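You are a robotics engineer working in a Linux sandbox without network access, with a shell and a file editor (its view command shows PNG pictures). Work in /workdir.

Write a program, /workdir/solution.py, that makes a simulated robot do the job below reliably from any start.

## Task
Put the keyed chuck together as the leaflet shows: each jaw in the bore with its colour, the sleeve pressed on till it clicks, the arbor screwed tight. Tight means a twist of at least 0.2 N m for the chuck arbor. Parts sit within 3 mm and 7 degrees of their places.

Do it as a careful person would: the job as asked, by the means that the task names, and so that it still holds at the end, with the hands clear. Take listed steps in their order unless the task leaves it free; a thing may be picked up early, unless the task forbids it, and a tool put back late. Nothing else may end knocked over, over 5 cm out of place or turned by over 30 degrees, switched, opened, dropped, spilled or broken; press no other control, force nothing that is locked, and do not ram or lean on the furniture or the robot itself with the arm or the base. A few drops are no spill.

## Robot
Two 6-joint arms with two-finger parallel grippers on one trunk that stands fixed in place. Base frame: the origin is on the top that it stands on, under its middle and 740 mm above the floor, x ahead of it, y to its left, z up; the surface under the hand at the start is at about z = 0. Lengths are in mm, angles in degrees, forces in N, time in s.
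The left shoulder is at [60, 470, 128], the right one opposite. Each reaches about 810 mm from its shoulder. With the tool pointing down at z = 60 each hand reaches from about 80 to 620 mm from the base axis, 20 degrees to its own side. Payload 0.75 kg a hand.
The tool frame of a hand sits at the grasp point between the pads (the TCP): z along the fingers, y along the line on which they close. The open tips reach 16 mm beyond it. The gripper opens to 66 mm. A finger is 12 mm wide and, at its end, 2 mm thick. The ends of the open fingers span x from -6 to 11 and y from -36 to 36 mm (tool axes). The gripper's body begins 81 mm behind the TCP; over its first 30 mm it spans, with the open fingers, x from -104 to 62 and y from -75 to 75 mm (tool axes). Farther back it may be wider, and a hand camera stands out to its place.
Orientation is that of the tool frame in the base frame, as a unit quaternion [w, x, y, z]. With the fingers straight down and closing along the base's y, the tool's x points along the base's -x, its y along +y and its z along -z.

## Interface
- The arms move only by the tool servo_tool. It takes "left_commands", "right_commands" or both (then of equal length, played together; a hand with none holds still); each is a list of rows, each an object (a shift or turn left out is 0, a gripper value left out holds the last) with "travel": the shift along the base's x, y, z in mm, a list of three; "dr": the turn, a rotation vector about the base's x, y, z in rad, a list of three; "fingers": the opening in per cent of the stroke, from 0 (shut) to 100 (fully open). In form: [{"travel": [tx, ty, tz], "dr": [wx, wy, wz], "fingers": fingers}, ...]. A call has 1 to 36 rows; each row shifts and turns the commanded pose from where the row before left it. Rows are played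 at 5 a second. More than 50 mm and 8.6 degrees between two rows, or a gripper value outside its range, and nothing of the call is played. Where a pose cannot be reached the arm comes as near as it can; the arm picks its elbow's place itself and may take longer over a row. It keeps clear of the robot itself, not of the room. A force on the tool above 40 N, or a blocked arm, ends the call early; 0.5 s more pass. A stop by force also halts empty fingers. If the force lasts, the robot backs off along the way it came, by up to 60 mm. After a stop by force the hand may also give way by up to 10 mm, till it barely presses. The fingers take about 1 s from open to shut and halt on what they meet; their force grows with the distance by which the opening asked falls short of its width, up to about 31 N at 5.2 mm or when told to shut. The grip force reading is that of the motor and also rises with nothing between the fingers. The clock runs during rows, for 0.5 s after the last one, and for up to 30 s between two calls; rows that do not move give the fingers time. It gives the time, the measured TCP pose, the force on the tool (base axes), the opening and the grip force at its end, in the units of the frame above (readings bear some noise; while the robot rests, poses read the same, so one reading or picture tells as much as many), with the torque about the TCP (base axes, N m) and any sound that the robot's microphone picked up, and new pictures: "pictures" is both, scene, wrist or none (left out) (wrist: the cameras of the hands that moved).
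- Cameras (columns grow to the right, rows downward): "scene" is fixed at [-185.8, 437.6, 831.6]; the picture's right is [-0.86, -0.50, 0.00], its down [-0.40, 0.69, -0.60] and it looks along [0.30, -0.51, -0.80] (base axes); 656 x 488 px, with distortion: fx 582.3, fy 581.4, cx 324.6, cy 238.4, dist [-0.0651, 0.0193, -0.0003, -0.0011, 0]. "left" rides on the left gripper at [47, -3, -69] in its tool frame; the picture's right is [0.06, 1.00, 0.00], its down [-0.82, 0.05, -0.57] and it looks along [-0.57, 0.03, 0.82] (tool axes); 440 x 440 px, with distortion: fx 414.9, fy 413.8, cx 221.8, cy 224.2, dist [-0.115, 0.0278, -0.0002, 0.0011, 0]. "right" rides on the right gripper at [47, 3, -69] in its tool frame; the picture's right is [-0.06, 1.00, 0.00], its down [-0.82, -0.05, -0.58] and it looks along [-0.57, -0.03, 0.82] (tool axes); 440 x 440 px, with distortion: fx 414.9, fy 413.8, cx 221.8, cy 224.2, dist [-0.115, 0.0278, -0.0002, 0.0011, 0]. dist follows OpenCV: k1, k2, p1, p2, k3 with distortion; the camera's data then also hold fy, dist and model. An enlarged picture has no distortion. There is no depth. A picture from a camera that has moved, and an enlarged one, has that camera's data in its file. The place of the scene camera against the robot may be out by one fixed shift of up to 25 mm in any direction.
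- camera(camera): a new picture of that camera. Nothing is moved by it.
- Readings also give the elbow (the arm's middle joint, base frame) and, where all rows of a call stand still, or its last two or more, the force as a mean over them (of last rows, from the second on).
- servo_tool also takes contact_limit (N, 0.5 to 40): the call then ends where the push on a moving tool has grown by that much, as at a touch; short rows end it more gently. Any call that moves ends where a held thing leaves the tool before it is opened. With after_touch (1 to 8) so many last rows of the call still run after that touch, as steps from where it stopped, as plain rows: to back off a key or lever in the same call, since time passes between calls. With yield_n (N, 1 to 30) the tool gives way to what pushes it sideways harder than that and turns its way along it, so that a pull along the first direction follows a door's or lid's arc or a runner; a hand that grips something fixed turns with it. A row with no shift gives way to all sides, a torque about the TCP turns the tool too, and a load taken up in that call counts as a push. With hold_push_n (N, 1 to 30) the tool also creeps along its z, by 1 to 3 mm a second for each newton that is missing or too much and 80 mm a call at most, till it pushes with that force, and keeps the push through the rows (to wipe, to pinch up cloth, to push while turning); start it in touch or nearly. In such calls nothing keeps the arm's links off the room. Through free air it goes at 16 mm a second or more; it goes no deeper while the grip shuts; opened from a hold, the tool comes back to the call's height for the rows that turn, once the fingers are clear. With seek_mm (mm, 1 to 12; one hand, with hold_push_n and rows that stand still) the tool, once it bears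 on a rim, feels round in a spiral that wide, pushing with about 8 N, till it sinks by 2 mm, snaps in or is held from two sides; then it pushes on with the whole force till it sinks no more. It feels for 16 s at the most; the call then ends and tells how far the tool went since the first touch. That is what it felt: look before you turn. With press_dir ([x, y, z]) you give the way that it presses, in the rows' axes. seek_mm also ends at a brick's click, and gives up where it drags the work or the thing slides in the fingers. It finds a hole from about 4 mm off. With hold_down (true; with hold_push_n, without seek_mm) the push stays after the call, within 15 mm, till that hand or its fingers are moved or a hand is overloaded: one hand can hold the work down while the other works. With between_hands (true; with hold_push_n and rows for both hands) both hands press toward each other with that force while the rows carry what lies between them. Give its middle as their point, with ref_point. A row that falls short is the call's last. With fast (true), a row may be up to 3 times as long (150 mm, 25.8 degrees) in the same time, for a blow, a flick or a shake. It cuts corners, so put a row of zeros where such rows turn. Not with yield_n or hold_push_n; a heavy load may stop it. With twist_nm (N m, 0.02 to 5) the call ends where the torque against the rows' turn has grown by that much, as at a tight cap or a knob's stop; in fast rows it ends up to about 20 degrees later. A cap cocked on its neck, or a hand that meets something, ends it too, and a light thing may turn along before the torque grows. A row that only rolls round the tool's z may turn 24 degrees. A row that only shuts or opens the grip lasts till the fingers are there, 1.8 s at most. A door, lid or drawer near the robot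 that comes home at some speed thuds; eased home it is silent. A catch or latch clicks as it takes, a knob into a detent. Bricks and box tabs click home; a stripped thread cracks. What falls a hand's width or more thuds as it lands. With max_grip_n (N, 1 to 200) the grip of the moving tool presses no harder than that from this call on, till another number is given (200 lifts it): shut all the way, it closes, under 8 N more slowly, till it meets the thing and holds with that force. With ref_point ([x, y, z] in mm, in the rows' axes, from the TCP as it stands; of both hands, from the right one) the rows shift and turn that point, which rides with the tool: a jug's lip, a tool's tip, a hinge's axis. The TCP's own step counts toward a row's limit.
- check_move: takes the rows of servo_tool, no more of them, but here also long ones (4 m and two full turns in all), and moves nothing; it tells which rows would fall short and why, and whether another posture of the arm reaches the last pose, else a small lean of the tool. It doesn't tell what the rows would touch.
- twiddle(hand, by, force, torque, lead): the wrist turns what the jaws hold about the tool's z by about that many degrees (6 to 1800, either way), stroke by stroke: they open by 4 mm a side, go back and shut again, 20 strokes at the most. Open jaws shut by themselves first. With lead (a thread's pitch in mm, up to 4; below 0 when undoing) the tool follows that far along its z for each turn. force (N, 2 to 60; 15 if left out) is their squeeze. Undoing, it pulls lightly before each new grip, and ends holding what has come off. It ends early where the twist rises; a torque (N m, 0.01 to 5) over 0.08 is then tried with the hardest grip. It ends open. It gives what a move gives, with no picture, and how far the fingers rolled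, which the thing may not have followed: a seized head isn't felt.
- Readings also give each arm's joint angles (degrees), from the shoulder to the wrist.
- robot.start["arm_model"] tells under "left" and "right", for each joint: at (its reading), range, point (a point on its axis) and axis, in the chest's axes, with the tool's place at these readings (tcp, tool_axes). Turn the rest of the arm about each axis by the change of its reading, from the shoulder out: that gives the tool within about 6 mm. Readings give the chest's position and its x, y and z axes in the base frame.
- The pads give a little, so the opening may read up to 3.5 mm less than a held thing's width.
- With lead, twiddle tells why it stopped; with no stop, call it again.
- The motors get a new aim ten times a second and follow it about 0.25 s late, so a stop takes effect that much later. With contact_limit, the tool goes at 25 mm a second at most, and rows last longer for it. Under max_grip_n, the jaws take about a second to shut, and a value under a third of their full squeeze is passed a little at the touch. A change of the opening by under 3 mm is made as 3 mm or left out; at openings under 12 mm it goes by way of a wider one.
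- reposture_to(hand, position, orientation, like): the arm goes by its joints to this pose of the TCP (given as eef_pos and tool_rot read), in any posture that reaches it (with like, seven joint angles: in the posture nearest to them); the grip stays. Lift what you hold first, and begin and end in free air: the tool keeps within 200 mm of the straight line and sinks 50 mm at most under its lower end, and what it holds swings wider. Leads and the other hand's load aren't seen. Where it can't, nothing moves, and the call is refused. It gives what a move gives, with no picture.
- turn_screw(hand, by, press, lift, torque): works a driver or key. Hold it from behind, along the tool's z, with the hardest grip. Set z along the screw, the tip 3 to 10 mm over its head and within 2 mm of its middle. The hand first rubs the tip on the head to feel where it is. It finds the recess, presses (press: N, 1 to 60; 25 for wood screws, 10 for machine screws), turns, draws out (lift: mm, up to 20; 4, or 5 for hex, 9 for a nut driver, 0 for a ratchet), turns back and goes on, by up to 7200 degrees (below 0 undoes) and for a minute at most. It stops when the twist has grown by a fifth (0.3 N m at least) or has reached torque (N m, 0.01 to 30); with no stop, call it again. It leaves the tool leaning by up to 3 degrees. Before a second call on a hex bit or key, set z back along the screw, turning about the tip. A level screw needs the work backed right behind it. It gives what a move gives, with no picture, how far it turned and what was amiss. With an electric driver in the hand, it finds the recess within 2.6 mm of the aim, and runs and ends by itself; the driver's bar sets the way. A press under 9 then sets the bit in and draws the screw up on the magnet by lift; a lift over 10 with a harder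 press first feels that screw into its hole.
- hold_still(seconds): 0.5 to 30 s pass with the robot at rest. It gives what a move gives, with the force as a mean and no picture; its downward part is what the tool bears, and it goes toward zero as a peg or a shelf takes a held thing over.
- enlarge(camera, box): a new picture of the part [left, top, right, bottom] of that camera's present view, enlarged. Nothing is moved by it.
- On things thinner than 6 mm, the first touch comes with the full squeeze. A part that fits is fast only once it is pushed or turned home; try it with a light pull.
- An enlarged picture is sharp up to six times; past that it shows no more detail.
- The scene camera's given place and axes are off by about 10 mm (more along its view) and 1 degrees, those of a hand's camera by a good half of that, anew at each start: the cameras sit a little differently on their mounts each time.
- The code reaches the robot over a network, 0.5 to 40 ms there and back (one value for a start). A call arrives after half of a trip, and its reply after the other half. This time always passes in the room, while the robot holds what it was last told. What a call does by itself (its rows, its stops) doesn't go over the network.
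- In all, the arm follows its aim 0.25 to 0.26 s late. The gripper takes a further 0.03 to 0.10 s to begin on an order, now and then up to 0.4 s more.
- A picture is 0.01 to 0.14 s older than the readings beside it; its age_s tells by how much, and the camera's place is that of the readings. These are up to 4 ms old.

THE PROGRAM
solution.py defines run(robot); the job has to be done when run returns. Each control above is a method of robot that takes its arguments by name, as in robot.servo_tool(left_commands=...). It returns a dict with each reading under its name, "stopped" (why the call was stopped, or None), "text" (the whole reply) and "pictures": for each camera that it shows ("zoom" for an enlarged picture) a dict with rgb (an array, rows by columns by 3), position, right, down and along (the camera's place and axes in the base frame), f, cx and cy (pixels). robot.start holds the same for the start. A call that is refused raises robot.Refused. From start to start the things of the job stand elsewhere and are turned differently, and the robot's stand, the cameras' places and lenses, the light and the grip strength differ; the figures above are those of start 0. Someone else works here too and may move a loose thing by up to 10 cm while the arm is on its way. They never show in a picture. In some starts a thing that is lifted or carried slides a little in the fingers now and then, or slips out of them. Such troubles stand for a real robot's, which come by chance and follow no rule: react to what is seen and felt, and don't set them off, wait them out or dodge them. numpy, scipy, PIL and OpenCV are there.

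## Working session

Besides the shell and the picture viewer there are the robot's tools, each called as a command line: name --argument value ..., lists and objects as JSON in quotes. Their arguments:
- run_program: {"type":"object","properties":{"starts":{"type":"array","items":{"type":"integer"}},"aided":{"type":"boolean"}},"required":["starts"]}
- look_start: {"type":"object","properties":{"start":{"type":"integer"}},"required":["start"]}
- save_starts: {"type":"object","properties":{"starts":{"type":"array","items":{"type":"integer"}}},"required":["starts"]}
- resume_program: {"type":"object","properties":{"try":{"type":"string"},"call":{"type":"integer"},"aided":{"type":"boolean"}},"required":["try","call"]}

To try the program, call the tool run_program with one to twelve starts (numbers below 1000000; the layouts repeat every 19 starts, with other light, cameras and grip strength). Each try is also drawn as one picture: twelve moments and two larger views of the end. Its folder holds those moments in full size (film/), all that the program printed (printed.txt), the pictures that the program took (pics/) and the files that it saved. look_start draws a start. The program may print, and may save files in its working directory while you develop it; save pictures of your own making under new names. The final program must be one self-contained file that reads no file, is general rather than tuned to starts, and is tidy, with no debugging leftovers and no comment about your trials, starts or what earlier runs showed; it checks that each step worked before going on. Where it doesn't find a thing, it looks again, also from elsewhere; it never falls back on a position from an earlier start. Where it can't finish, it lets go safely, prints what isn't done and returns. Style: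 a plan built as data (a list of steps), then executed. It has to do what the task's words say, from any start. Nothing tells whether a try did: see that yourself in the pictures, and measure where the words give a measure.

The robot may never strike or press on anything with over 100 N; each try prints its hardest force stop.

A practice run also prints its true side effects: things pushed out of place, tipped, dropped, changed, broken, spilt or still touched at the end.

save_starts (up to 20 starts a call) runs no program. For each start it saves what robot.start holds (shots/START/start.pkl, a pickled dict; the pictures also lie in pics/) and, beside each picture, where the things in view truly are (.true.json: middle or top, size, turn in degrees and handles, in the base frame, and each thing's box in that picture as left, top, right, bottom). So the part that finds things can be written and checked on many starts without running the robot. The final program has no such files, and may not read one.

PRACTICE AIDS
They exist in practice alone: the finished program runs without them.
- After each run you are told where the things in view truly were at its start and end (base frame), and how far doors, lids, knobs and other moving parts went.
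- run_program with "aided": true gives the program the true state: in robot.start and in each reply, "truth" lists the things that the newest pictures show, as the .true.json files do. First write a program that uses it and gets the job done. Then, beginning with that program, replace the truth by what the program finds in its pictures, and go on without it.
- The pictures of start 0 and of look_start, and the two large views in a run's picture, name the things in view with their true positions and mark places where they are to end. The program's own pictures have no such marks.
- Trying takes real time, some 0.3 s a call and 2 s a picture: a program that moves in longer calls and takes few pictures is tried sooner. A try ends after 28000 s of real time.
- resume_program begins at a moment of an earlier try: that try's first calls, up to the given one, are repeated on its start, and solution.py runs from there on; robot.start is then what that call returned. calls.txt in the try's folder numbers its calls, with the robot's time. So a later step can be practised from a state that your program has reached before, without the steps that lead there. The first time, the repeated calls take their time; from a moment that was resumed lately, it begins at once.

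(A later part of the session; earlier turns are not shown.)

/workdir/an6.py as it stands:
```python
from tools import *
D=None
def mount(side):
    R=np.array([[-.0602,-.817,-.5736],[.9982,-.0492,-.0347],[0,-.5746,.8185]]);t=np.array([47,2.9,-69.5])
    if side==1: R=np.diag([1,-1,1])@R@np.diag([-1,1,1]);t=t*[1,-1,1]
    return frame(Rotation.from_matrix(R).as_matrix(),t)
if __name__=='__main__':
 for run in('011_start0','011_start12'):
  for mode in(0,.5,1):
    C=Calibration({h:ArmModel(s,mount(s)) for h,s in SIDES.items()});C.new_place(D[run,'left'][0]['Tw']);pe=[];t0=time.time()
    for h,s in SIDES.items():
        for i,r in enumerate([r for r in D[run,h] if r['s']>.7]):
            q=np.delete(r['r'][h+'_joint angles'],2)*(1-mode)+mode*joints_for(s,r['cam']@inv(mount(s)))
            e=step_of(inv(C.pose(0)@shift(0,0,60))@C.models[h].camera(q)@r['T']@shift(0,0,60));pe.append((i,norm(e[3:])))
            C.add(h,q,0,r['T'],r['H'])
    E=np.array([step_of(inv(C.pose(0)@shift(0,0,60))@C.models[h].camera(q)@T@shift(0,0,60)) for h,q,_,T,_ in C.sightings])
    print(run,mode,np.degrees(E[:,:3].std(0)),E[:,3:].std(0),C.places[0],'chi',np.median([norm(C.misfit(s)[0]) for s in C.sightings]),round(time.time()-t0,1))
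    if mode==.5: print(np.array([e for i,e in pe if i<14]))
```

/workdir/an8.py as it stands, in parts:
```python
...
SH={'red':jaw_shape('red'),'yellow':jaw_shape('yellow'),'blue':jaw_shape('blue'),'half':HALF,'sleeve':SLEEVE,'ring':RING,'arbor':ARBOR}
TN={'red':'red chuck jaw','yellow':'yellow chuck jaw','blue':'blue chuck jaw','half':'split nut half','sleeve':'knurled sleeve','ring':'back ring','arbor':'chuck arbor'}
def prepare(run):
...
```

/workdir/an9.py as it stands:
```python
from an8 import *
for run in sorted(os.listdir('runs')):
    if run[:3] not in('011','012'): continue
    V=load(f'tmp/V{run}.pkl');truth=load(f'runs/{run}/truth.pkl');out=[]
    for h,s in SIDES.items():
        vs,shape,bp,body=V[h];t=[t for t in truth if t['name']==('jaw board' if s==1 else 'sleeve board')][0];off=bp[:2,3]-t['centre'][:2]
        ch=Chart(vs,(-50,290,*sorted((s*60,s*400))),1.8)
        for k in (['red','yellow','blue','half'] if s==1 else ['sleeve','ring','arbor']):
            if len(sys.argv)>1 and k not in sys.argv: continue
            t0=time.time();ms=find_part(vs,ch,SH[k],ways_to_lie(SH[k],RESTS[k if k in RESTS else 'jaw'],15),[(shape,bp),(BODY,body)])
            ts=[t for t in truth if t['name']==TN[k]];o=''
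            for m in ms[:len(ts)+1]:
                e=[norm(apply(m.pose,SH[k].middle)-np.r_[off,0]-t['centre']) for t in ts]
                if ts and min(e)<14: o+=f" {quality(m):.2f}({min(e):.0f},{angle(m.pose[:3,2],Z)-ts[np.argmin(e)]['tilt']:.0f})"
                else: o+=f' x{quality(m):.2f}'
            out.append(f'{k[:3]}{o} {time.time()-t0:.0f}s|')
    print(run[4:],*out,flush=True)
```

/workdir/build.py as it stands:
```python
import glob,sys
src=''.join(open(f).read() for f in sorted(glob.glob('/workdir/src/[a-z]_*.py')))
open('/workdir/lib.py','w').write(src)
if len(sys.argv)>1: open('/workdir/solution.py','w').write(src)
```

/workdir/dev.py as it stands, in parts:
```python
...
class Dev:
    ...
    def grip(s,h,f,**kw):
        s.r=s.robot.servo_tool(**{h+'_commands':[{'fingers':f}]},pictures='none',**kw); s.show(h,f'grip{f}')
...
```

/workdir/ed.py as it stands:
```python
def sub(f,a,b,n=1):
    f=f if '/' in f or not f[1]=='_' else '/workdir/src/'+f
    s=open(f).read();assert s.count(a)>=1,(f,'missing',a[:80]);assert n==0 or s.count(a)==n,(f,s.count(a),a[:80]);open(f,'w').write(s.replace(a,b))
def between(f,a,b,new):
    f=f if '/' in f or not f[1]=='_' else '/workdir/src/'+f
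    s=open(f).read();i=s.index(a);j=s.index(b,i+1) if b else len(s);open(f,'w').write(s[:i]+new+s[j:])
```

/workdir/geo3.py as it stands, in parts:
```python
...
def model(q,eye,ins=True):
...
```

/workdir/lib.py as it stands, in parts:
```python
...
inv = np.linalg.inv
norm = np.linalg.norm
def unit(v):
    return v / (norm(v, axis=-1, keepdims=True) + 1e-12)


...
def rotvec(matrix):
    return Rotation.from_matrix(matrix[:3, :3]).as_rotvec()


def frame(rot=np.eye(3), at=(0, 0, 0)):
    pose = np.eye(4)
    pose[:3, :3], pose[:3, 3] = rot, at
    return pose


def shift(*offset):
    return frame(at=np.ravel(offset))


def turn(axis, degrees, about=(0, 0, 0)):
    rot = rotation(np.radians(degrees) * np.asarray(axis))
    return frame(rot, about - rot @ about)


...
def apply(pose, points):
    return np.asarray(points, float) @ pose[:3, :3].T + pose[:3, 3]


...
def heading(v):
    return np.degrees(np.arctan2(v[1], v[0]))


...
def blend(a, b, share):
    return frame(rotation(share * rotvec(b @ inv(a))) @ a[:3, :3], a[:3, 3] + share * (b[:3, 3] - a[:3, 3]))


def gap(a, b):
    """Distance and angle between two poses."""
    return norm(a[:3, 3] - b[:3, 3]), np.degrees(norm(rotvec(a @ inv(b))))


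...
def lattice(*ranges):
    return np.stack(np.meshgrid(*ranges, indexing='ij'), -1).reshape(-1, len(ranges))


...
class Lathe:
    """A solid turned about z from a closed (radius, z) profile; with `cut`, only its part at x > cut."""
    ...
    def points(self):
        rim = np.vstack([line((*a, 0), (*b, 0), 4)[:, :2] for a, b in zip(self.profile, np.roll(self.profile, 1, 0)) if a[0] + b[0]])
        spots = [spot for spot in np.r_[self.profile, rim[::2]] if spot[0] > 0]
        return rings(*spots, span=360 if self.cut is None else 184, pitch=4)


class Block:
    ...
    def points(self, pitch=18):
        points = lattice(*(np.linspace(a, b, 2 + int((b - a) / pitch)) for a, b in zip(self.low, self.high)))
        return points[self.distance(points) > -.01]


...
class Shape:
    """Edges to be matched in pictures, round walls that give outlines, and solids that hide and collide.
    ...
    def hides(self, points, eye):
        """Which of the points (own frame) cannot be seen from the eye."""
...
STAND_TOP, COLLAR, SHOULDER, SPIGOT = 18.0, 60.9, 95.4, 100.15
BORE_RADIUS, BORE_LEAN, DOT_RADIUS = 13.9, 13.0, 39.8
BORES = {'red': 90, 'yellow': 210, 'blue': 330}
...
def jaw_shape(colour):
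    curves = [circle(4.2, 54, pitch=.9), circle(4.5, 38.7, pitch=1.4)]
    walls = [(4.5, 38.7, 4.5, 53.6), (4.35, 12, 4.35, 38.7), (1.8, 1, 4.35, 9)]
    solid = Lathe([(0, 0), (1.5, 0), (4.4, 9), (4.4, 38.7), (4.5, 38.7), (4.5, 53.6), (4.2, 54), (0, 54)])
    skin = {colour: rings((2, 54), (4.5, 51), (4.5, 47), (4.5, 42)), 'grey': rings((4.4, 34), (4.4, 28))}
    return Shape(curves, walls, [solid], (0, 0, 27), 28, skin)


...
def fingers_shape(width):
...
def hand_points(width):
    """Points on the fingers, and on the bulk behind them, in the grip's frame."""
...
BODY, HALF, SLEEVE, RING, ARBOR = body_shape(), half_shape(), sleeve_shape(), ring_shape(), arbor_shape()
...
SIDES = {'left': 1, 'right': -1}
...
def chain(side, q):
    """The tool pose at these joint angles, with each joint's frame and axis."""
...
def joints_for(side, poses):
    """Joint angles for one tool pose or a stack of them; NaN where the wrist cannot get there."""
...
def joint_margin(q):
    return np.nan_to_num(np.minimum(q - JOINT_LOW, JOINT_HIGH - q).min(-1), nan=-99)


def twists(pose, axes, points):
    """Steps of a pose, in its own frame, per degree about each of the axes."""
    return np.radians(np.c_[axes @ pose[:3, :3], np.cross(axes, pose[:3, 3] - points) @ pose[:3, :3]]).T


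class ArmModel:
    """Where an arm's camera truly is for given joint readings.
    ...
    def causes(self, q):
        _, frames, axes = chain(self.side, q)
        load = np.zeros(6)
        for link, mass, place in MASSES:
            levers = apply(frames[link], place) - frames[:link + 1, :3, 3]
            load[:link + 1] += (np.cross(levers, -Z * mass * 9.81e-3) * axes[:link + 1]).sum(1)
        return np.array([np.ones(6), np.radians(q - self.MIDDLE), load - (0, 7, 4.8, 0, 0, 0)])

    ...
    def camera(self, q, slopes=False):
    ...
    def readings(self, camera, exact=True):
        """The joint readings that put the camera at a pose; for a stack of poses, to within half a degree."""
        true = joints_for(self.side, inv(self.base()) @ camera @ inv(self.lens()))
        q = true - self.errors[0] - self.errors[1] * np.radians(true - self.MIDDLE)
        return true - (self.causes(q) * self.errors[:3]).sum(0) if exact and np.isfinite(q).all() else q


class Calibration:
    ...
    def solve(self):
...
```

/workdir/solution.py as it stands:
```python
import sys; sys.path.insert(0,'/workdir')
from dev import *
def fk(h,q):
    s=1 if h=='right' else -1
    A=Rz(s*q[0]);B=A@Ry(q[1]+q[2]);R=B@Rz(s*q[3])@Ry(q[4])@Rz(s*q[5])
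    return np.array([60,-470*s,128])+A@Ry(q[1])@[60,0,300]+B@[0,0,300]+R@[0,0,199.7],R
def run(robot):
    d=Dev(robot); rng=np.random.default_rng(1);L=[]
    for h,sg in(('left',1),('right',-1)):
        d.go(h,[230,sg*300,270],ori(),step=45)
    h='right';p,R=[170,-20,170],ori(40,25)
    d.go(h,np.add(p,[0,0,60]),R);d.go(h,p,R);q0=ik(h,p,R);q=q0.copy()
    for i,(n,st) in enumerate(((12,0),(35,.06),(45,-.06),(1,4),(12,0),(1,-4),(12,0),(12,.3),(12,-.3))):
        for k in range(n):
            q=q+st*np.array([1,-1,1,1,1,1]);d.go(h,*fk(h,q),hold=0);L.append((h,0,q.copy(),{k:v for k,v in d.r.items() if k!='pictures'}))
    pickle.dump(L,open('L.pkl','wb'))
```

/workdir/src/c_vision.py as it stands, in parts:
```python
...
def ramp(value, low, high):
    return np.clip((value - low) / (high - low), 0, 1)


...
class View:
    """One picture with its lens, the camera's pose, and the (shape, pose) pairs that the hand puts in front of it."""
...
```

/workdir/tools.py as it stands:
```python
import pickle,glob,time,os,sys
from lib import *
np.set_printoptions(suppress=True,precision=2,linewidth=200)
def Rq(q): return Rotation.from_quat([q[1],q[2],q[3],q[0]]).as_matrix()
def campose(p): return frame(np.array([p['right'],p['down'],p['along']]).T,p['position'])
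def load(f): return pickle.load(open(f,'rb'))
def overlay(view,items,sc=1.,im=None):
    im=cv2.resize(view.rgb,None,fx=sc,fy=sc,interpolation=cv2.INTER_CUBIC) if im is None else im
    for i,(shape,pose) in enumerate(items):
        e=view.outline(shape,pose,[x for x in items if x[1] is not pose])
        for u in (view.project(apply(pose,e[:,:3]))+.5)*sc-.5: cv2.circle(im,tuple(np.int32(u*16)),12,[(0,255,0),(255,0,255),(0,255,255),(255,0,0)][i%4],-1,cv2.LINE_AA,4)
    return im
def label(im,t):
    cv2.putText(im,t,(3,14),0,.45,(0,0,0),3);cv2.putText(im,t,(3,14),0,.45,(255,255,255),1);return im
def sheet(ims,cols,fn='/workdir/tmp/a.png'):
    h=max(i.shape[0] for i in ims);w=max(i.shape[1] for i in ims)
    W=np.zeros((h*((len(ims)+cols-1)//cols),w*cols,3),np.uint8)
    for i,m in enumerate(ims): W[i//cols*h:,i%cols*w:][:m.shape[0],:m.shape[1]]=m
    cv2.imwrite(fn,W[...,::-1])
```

```bash
cd /workdir
cat > src/f_hand.py <<'EOF'


# ---------------------------------------------------------------- one arm with its gripper and camera

STROKE = 66
DOWN = frame(np.diag([-1., 1, -1]))


class Trouble(Exception):
    """Something did not go as planned; the step is taken up again from what is seen."""


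def read_pose(reply, name):
    w, x, y, z = reply[name + '_tool_rot']
    return frame(Rotation.from_quat([x, y, z, w]).as_matrix(), reply[name + '_eef_pos'])


def camera_pose(picture):
    axes = np.array([picture['right'], picture['down'], picture['along']]).T
    return frame(Rotation.from_matrix(axes).as_matrix(), picture['position'])


class Hand:
    """Works in true poses of the grip, whose frame is tied to the fingertips as the camera sees them.

    Each joint trails its command by the friction band; `slack` is how far it trails now.
    """
    SPRINGS = np.radians([80, 80, 80, 10, 10, 10])

    def __init__(self, robot, name):
        self.robot, self.name, self.side = robot, name, SIDES[name]
        mount = inv(read_pose(robot.start, name)) @ camera_pose(robot.start['pictures'][name])
        self.model, self.eye = ArmModel(self.side, mount), mount
        self.slack, self.held, self.hold, self.heard = np.zeros(6), None, None, ''
        self.read(robot.start)

    def read(self, reply):
        self.q = joints_for(self.side, read_pose(reply, self.name))
        self.width, self.reply = reply[self.name + '_width'], reply

    @property
    def pose(self):
        return self.pose_at(self.q)

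    def pose_at(self, q):
        return self.model.camera(q) @ inv(self.eye)

    def joints(self, pose):
        return self.model.readings(pose @ self.eye, exact=pose.ndim == 2)

    def band(self, q):
        return np.array([.1, .55 + .042 * self.model.causes(q)[2, 1], .22, .1, .12, .1])

    def slopes(self, point):
        """Turn (rad) and shift of a point of the grip, per degree of each joint."""
        _, frames, axes = chain(self.side, self.q)
        return twists(shift(apply(self.pose, point)), axes, frames[:, :3, 3])

    def send(self, commands, pause=0, fingers=None, **options):
        """Plays joint commands as rows; tells whether all of them were played."""
        rows, last = [], chain(self.side, self.q + self.slack)[0]
        for command in commands:
            pose = chain(self.side, command)[0]
            distance, degrees = gap(pose, last)
            count = 1 + int(max(distance / 49, degrees / 8.4))
            rows += count * [{'travel': ((pose - last)[:3, 3] / count).tolist(), 'dr': (rotvec(pose @ inv(last)) / count).tolist()}]
            last = pose
        rows += pause * [{'travel': [0, 0, 0]}]
        if fingers is not None:
            rows[:1] = [{**(rows[0] if rows else {}), 'fingers': float(np.clip(100 * fingers / STROKE, 0, 100))}]
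        aim = commands[-1] if len(commands) else self.q + self.slack
        for first in range(0, len(rows), 36):
            self.read(self.robot.servo_tool(**{self.name + '_commands': rows[first:first + 36]}, pictures='none', **options))
            self.heard += self.reply['text'].lower()
            if self.reply['stopped'] or 'out of reach' in self.reply['text']:
                self.slack = np.zeros(6)
                return False
        self.slack = aim - self.q
        return True

    def play(self, path, pace=35, touching=False, push=None, **options):
        """Follows joint waypoints at `pace` mm a row, allowing for friction. Unless `touching`, the way is to be free.

        `push` is a (force, point of the grip) that builds up on the way.
        """
        steps, start = [self.q], self.q
        if not np.isfinite(path).all():
            raise Trouble('a pose is out of reach')
        for goal in path:
            distance, degrees = gap(chain(self.side, steps[-1])[0], chain(self.side, goal)[0])
            count = 1 + int(max(distance, degrees * 5, np.abs(goal - steps[-1]).max() * 5) / pace)
            steps += list(np.linspace(steps[-1], goal, count + 1)[1:])
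        band, slack, turned, commands = self.band(steps[-1]), self.slack, self.q, []
        load = 0 if push is None else np.degrees(self.slopes(push[1])[3:].T @ push[0]) / 1000 / self.SPRINGS
        for i, q in enumerate(steps[1:], 1):
            moving = np.abs(q - turned) > .04
            slack, turned = np.where(moving, np.sign(q - turned) * band, np.clip(slack, -band, band)), np.where(moving, q, turned)
            commands.append(q + slack + load * i / (len(steps) - 1))
        whole = self.send(commands, **options)
        if not touching:
            if not whole:
                raise Trouble('the %s arm was stopped: %s' % (self.name, self.reply['stopped'] or 'out of reach'))
            self.slack = np.where(np.abs(self.q - start) > 1, slack, np.clip(self.slack, -band, band))
        return whole

    def straight(self, *poses, step=8):
        """Joint waypoints along straight lines from here through the poses."""
        path, last = [], self.pose
        for pose in poses:
            count = 1 + int(max(gap(pose, last)) / step)
            path += [self.joints(blend(last, pose, k / count)) for k in range(1, count + 1)]
            last = pose
        return path

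    def miss(self, pose, point):
        return apply(pose, point) - apply(self.pose, point)

    def settle(self, pose, point=(0, 0, 10), within=.6, tries=7, weights=(1, 1, 1)):
        """Nudges the joints till a point of the grip is where the pose puts it; returns how far off it stays."""
        scale = np.r_[np.degrees([.6] * 3), 2.5 * np.array(weights)]
        for left in range(tries, -1, -1):
            miss, twist = self.miss(pose, point), rotvec(pose @ inv(self.pose))
            if not left or norm(miss * weights) < within * (1 if left > 2 else 1.4) and np.degrees(norm(twist)) < 1.2:
                return norm(miss * weights)
            slopes = scale[:, None] * self.slopes(point)
            step = np.linalg.solve(slopes.T @ slopes + np.diag([1, 4, 2, 1, 1, .1]), slopes.T @ (scale * np.r_[twist, miss]))
            self.play([self.q + step])

    def spread(self, width):
        self.send([], fingers=width, max_grip_n=200)

    def squeeze(self, force):
        self.send([], fingers=0, max_grip_n=force)

    def look(self):
        picture = self.robot.camera(camera=self.name)['pictures'][self.name]
        view = View(picture, None)
        view.hand, view.picture, view.width = self, picture, self.width
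        view.q = joints_for(self.side, camera_pose(picture) @ inv(self.model.mount))
        view.load = self.held and (self.held.shape, self.hold)
        return self.place_view(view)

    def place_view(self, view):
        """Sets a view's pose and covers by what is now known of the arm."""
        view.grip = self.pose_at(view.q)
        view.pose, view.covers = view.grip @ self.eye, [(fingers_shape(view.width), view.grip)]
        return view
EOF
cat > src/g_world.py <<'EOF'


# ---------------------------------------------------------------- the parts, their grasps and their ways into the chuck

Grasp = collections.namedtuple('Grasp', 'pose width cost final')


def grasps_at(sites, width, depths, final=True, extra=0):
    """Grasps about sites whose y is the line of closing, at all pitches, with the site at several spots on the pads."""
    return [Grasp(site @ turn(Y, pitch) @ DOWN @ shift(-x, 0, -depth), width,
                  extra + (abs(pitch + 8) / 30) ** 2 + abs(x) / 4 + (depth - depths[0]) / 2, final)
            for site in sites for pitch in np.arange(-172.5, 181, 7.5) for depth in depths for x in (0, -2.5, 2.5)]


class Part:
    """A loose part. `seats` are its places in the body's frame; `way` gives its offsets from a seat, far to near."""

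    def __init__(self, name, kind, shape, grasps, seats, way, force=200, side='left'):
        self.name, self.kind, self.shape, self.grasps = name, kind, shape, grasps
        self.seats, self.way, self.force, self.side = seats, way, force, side
        self.pose = None
        self.seat = None
        self.on_body = None
        self.spins = np.array([turn(Z, spin) for spin in (range(0, 360, 10) if shape.round else [0])])

    def middle(self):
        return apply(self.pose, self.shape.middle)


def make_parts():
    parts = []
    for colour, azimuth in BORES.items():
        seat = turn(Z, azimuth) @ shift(BORE_RADIUS, 0, COLLAR) @ turn(Y, BORE_LEAN) @ shift(0, 0, -34)
        parts.append(Part(colour + ' jaw', 'jaw', jaw_shape(colour), grasps_at([shift(0, 0, 49)], 9, (10, 13.5)), [seat],
                          [shift(6, 0, 48), shift(.3, 0, 36), shift(0, 0, 14)]))
    across = grasps_at([shift(2.5, 0, 6) @ turn(Z, flip) for flip in (0, 180)], 49, (12, 13.5))
    askew = grasps_at([shift(1.2, 0, 6) @ turn(Z, flip + skew) for flip in (0, 180) for skew in (-9, 9)], 49, (12.5,), extra=2)
    wall = grasps_at([turn(Z, at) @ shift(22.7, 0, 6) @ turn(Y, 7) @ turn(Z, flip) for at in range(-60, 61, 20) for flip in (-90, 90)],
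                     3.8, (12.5,), final=False, extra=1)
    faces = grasps_at([turn(Z, at) @ shift(22.7, 0, 5) @ turn(X, flip) for at in (-65, 65) for flip in (-90, 90)], 10, (12,), final=False)
    for name in ('first nut half', 'second nut half'):
        parts.append(Part(name, 'half', HALF, across + askew + wall + faces, [shift(0, 0, COLLAR) @ turn(Z, yaw) for yaw in (0, 180)],
                          [shift(12, 0, 24), shift(9, 0, 2), shift(.3, 0, 1)], force=12))
    parts.append(Part('sleeve', 'sleeve', SLEEVE, grasps_at([shift(0, 0, 29)], 55, (7,)), [shift(0, 0, SHOULDER - 39)],
                      [shift(0, 0, 48), shift(0, 0, 28), shift(0, 0, 0)], side='right'))
    parts.append(Part('back ring', 'ring', RING, grasps_at([shift(0, 0, 2.5)], 32, (13.5, 15)), [shift(0, 0, SHOULDER)],
                      [shift(0, 0, 16), shift(0, 0, 6.5), shift(0, 0, 2.5)], side='right'))
    parts.append(Part('arbor', 'arbor', ARBOR, grasps_at([shift(0, 0, 23)], 26, (9, 12)), [shift(0, 0, SPIGOT - 14)],
                      [shift(0, 0, 28), shift(0, 0, 16), shift(0, 0, 8)], side='right'))
    return parts


def column(profile):
    top = max(z for _, z in profile)
    return Shape([], [], [Lathe([(0, 0), *profile, (0, top)])], (0, 0, top / 2), np.hypot(profile[0][0], top / 2))


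class World:
    """What is known to stand on the table."""

    def __init__(self):
        self.parts, self.body = make_parts(), None
        post, base = column([(52, 0), (52, 42), (36, 42), (36, 120), (12, 330)]), column([(104, 0), (104, 18), (66, 18), (66, 170)])
        self.fixed = {'post': (post, np.eye(4)), 'left base': (base, shift(60, 470, 0)), 'right base': (base, shift(60, -470, 0))}

    def move_body(self, pose):
        self.body = pose
        for part in self.parts:
            if part.on_body is not None:
                part.pose = pose @ part.on_body

    def things(self, *skip):
        body = [(BODY, self.body)] if self.body is not None and BODY not in skip else []
        return [*self.fixed.values(), *body, *((p.shape, p.pose) for p in self.parts if p.pose is not None and p not in skip)]

    def clearance(self, points, *skip, far=25):
        """Each point's distance from the table and from the things on it, up to `far`."""
        flat = points.reshape(-1, 3)
        clear = np.minimum(flat[:, 2], far)
        for shape, pose in self.things(*skip):
            offset = flat - apply(pose, shape.middle)
            near = np.flatnonzero(np.einsum('ij,ij->i', offset, offset) < (shape.reach + far) ** 2)
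            if len(near):
                clear[near] = np.minimum(clear[near], shape.distance(apply(inv(pose), flat[near])))
        return clear.reshape(points.shape[:-1])

    def room(self, poses, points, *skip):
        """The least clearance of the points when carried to each of a stack of poses."""
        least = [self.clearance(points @ np.swapaxes(some[:, :3, :3], 1, 2) + some[:, None, :3, 3], *skip).min(1)
                 for some in np.array_split(poses, 1 + len(poses) // 400) if len(some)]
        return np.concatenate([np.zeros(0), *least])

    def hand_room(self, poses, width, *skip):
        """Clearance of a hand at each pose; its bulk is kept farther off than its fingers."""
        fingers, bulk = hand_points(round(width))
        return np.minimum(self.room(poses, fingers, *skip), self.room(poses, bulk, *skip) - 3)

    def footing(self, part, pose):
        """How far a part in this pose floats above, or sinks into, whatever could bear it."""
        return self.clearance(apply(pose, part.shape.points), *self.parts).min()


# ---------------------------------------------------------------- planning

NEVER = 1e6


def pose_costs(world, hand, poses, widths, *skip, need=.8):
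    """What it costs to have the hand at each pose with its fingers at each of the widths."""
    margin = joint_margin(hand.joints(poses))
    cost = np.where((margin > .5) & (poses[:, 2, 2] < -.3), 3 * ramp(margin, 5, 0), NEVER)
    for width in widths:
        live = np.flatnonzero(cost < NEVER)
        room = world.hand_room(poses[live], width, *skip)
        cost[live] += np.where(room > need, 4 * ramp(room, 4, 0) ** 2 + ramp(room, 12, 0), NEVER)
    return cost / len(widths)


def opening(width):
    return min(width + 13, STROKE)


def upright_frame(part, pose):
    """The same pose of a round part, spun so that its own y lies level."""
    if not part.shape.round or abs(pose[2, 2]) > .9999:
        return pose
    return pose @ turn(Z, heading(pose[2, :2]))


def reach_costs(world, hand, part, pose, grasps):
    """For each grasp, the cost of taking or leaving the part lying in this pose, and the best pose of the grip."""
    spun = upright_frame(part, pose) @ part.spins
    grips = (spun[None] @ np.array([grasp.pose for grasp in grasps])[:, None]).reshape(-1, 4, 4)
    widths, cost = np.repeat([grasp.width for grasp in grasps], len(spun)), np.full(len(grips), NEVER)
    level = np.abs(grips[:, 2, 1]) < np.sin(np.radians(8 if part.shape.round and abs(pose[2, 2]) < .5 else 48))
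    for width in set(widths):
        live = np.flatnonzero((widths == width) & level & (grips[:, 2, 2] < -.5))
        cost[live] = pose_costs(world, hand, grips[live], (opening(width), width), part)
        live = live[cost[live] < NEVER / 9]
        cost[live] += pose_costs(world, hand, grips[live] @ shift(0, 0, -30), (opening(width),), part) / 2
    cost = (cost + 3 * (1 + grips[:, 2, 2])).reshape(len(grasps), -1)
    return cost.min(1), grips.reshape(len(grasps), -1, 4, 4)[np.arange(len(grasps)), cost.argmin(1)]


def free_seats(world, part):
    return [seat for seat in part.seats if not any(other.seat is not None and other is not part and other.kind == part.kind
                                                   and np.allclose(other.seat, seat) for other in world.parts)]


def seat_costs(world, hand, part, grasps):
    """For each grasp, the cost of bringing the part into the chuck, with the best seat and spin."""
    options = [(seat, spin) for seat in free_seats(world, part) for spin in part.spins]
    holds = np.array([grasp.pose for grasp in grasps])[:, None]
    cost = np.repeat([0 if grasp.final else NEVER for grasp in grasps], len(options)).astype(float)
    width = next((grasp.width for grasp in grasps if grasp.final), 0)
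    twin = [other for other in world.parts if other.kind == part.kind == 'half']
    for offset, back, extra in ((part.way[-1], 0, 7), (part.way[-1], 25, 7), (part.way[0], 0, 0)):
        poses = (np.array([world.body @ seat @ offset @ spin for seat, spin in options])[None] @ holds).reshape(-1, 4, 4)
        live = np.flatnonzero(cost < NEVER / 9)
        cost[live] += pose_costs(world, hand, poses[live] @ shift(0, 0, -back), (width + extra,), part, *twin, need=.2) / 2
    cost += 3 * (1 + poses[:, 2, 2]) + np.abs(np.nan_to_num(hand.joints(poses))[:, 5]) / 150
    cost = cost.reshape(len(grasps), -1)
    return cost.min(1), [options[k] for k in cost.argmin(1)]


def route(world, hand, goal, width=None):
    """Joint waypoints to a pose, lifted at both ends as far as it takes to pass clear of everything."""
    width, start = max(hand.width, width or 0), hand.pose

    def room(path):
        poses = np.array([hand.pose_at(q) for q in path])
        least = world.hand_room(poses, width, hand.held)
        return least if hand.held is None else np.minimum(least, world.room(poses @ hand.hold, hand.held.shape.points, hand.held))

    for lift in (0, 15, 30, 50, 75, 105, 140):
        floor = min(start[2, 3], goal[2, 3]) + lift
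        corners = [hand.q, *(hand.joints(shift(0, 0, max(floor - pose[2, 3], lift / 3)) @ pose) for pose in (start, goal) if lift),
                   hand.joints(goal)]
        if joint_margin(np.array(corners[1:])).min() < -1.2:
            continue
        path = np.vstack([np.linspace(a, b, 2 + int(np.abs(a - b).max() / 2)) for a, b in zip(corners, corners[1:])])
        clear, gone = room(path), np.r_[0, np.cumsum(np.abs(np.diff(path, axis=0)).max(1))]
        if (clear >= np.minimum(12, np.minimum(clear[0] - 1 + gone / 2, clear[-1] - 1 + (gone[-1] - gone) / 2))).all():
            return corners[1:]
    raise Trouble('no free way for the %s arm' % hand.name)


def viewpoint(world, hand, target, distance, tilt, unlike=(), skip=()):
    """A free pose of the grip that shows the target from about this tilt, and from another side than `unlike`."""
    cameras = np.array([shift(target) @ turn(Z, azimuth) @ turn(Y, lean) @ turn(Z, roll - azimuth - 90) @ DOWN @ shift(0, 0, -distance)
                        for lean in (0, 12, 24, 36, 48) for azimuth in range(0, 360 if lean else 1, 30) for roll in range(0, 360, 30)])
    poses = cameras @ inv(hand.eye)
    q = np.nan_to_num(hand.joints(poses), nan=999)
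    cost = (np.abs(np.degrees(np.arccos(np.clip(-cameras[:, 2, 2], -1, 1))) - tilt) / 8 + np.abs(q - hand.q).max(1) / 45
            + 2 * (1 + poses[:, 2, 2]) + NEVER * (joint_margin(q) < 1))
    for view in unlike:
        cost += 8 * ramp(norm(cameras[:, :3, 2] - unit(target - view.pose[:3, 3]), axis=1), .6, 0)
    around = target + lattice(*[(-8, 8)] * 2, [4])
    for k in np.argsort(cost)[:60]:
        clear = world.hand_room(poses[k:k + 1], hand.width, hand.held)[0]
        if hand.held is not None:
            clear = min(clear, world.room(poses[k:k + 1] @ hand.hold, hand.held.shape.points, hand.held)[0])
        hidden = sum(shape.hides(apply(inv(pose), around), apply(inv(pose), cameras[k, :3, 3])).sum() for shape, pose in world.things(*skip))
        cost[k] += hidden - 100 if clear > 14 else NEVER
    if cost.min() > 0:
        raise Trouble('no place from which the %s hand can look' % hand.name)
    return poses[cost.argmin()]
EOF
python build.py; python -c "
from tools import *
t=time.time();w=World();print(time.time()-t,[len(p.grasps) for p in w.parts],[len(x) for x in hand_points(30)],[len(p.shape.points) for p in w.parts])"
```

```text
0.20745515823364258 [288, 288, 288, 3744, 3744, 144, 288, 288] [208, 292] [192, 192, 192, 177, 177, 793, 301, 301]
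```

```bash
cd /workdir; ls; wc -l src/*.py; cat build.py
```

```text
__pycache__
an1.py
an2.py
an3.py
an4.py
an5.py
an6.py
an7.py
an8.py
an9.py
build.py
dev.py
ed.py
geo1.py
geo2.py
geo3.py
geo4.py
geo5.py
geo6.py
lib.py
mont.py
pics
runs
shots
solution.py
src
start0
survey.py
t.py
tmp
tools.py
   86 src/a_base.py
  234 src/b_shapes.py
  264 src/c_vision.py
  137 src/d_model.py
   80 src/e_find.py
  147 src/f_hand.py
  207 src/g_world.py
 1155 total
import glob,sys
src=''.join(open(f).read() for f in sorted(glob.glob('/workdir/src/[a-z]_*.py')))
open('/workdir/lib.py','w').write(src)
if len(sys.argv)>1: open('/workdir/solution.py','w').write(src)
```

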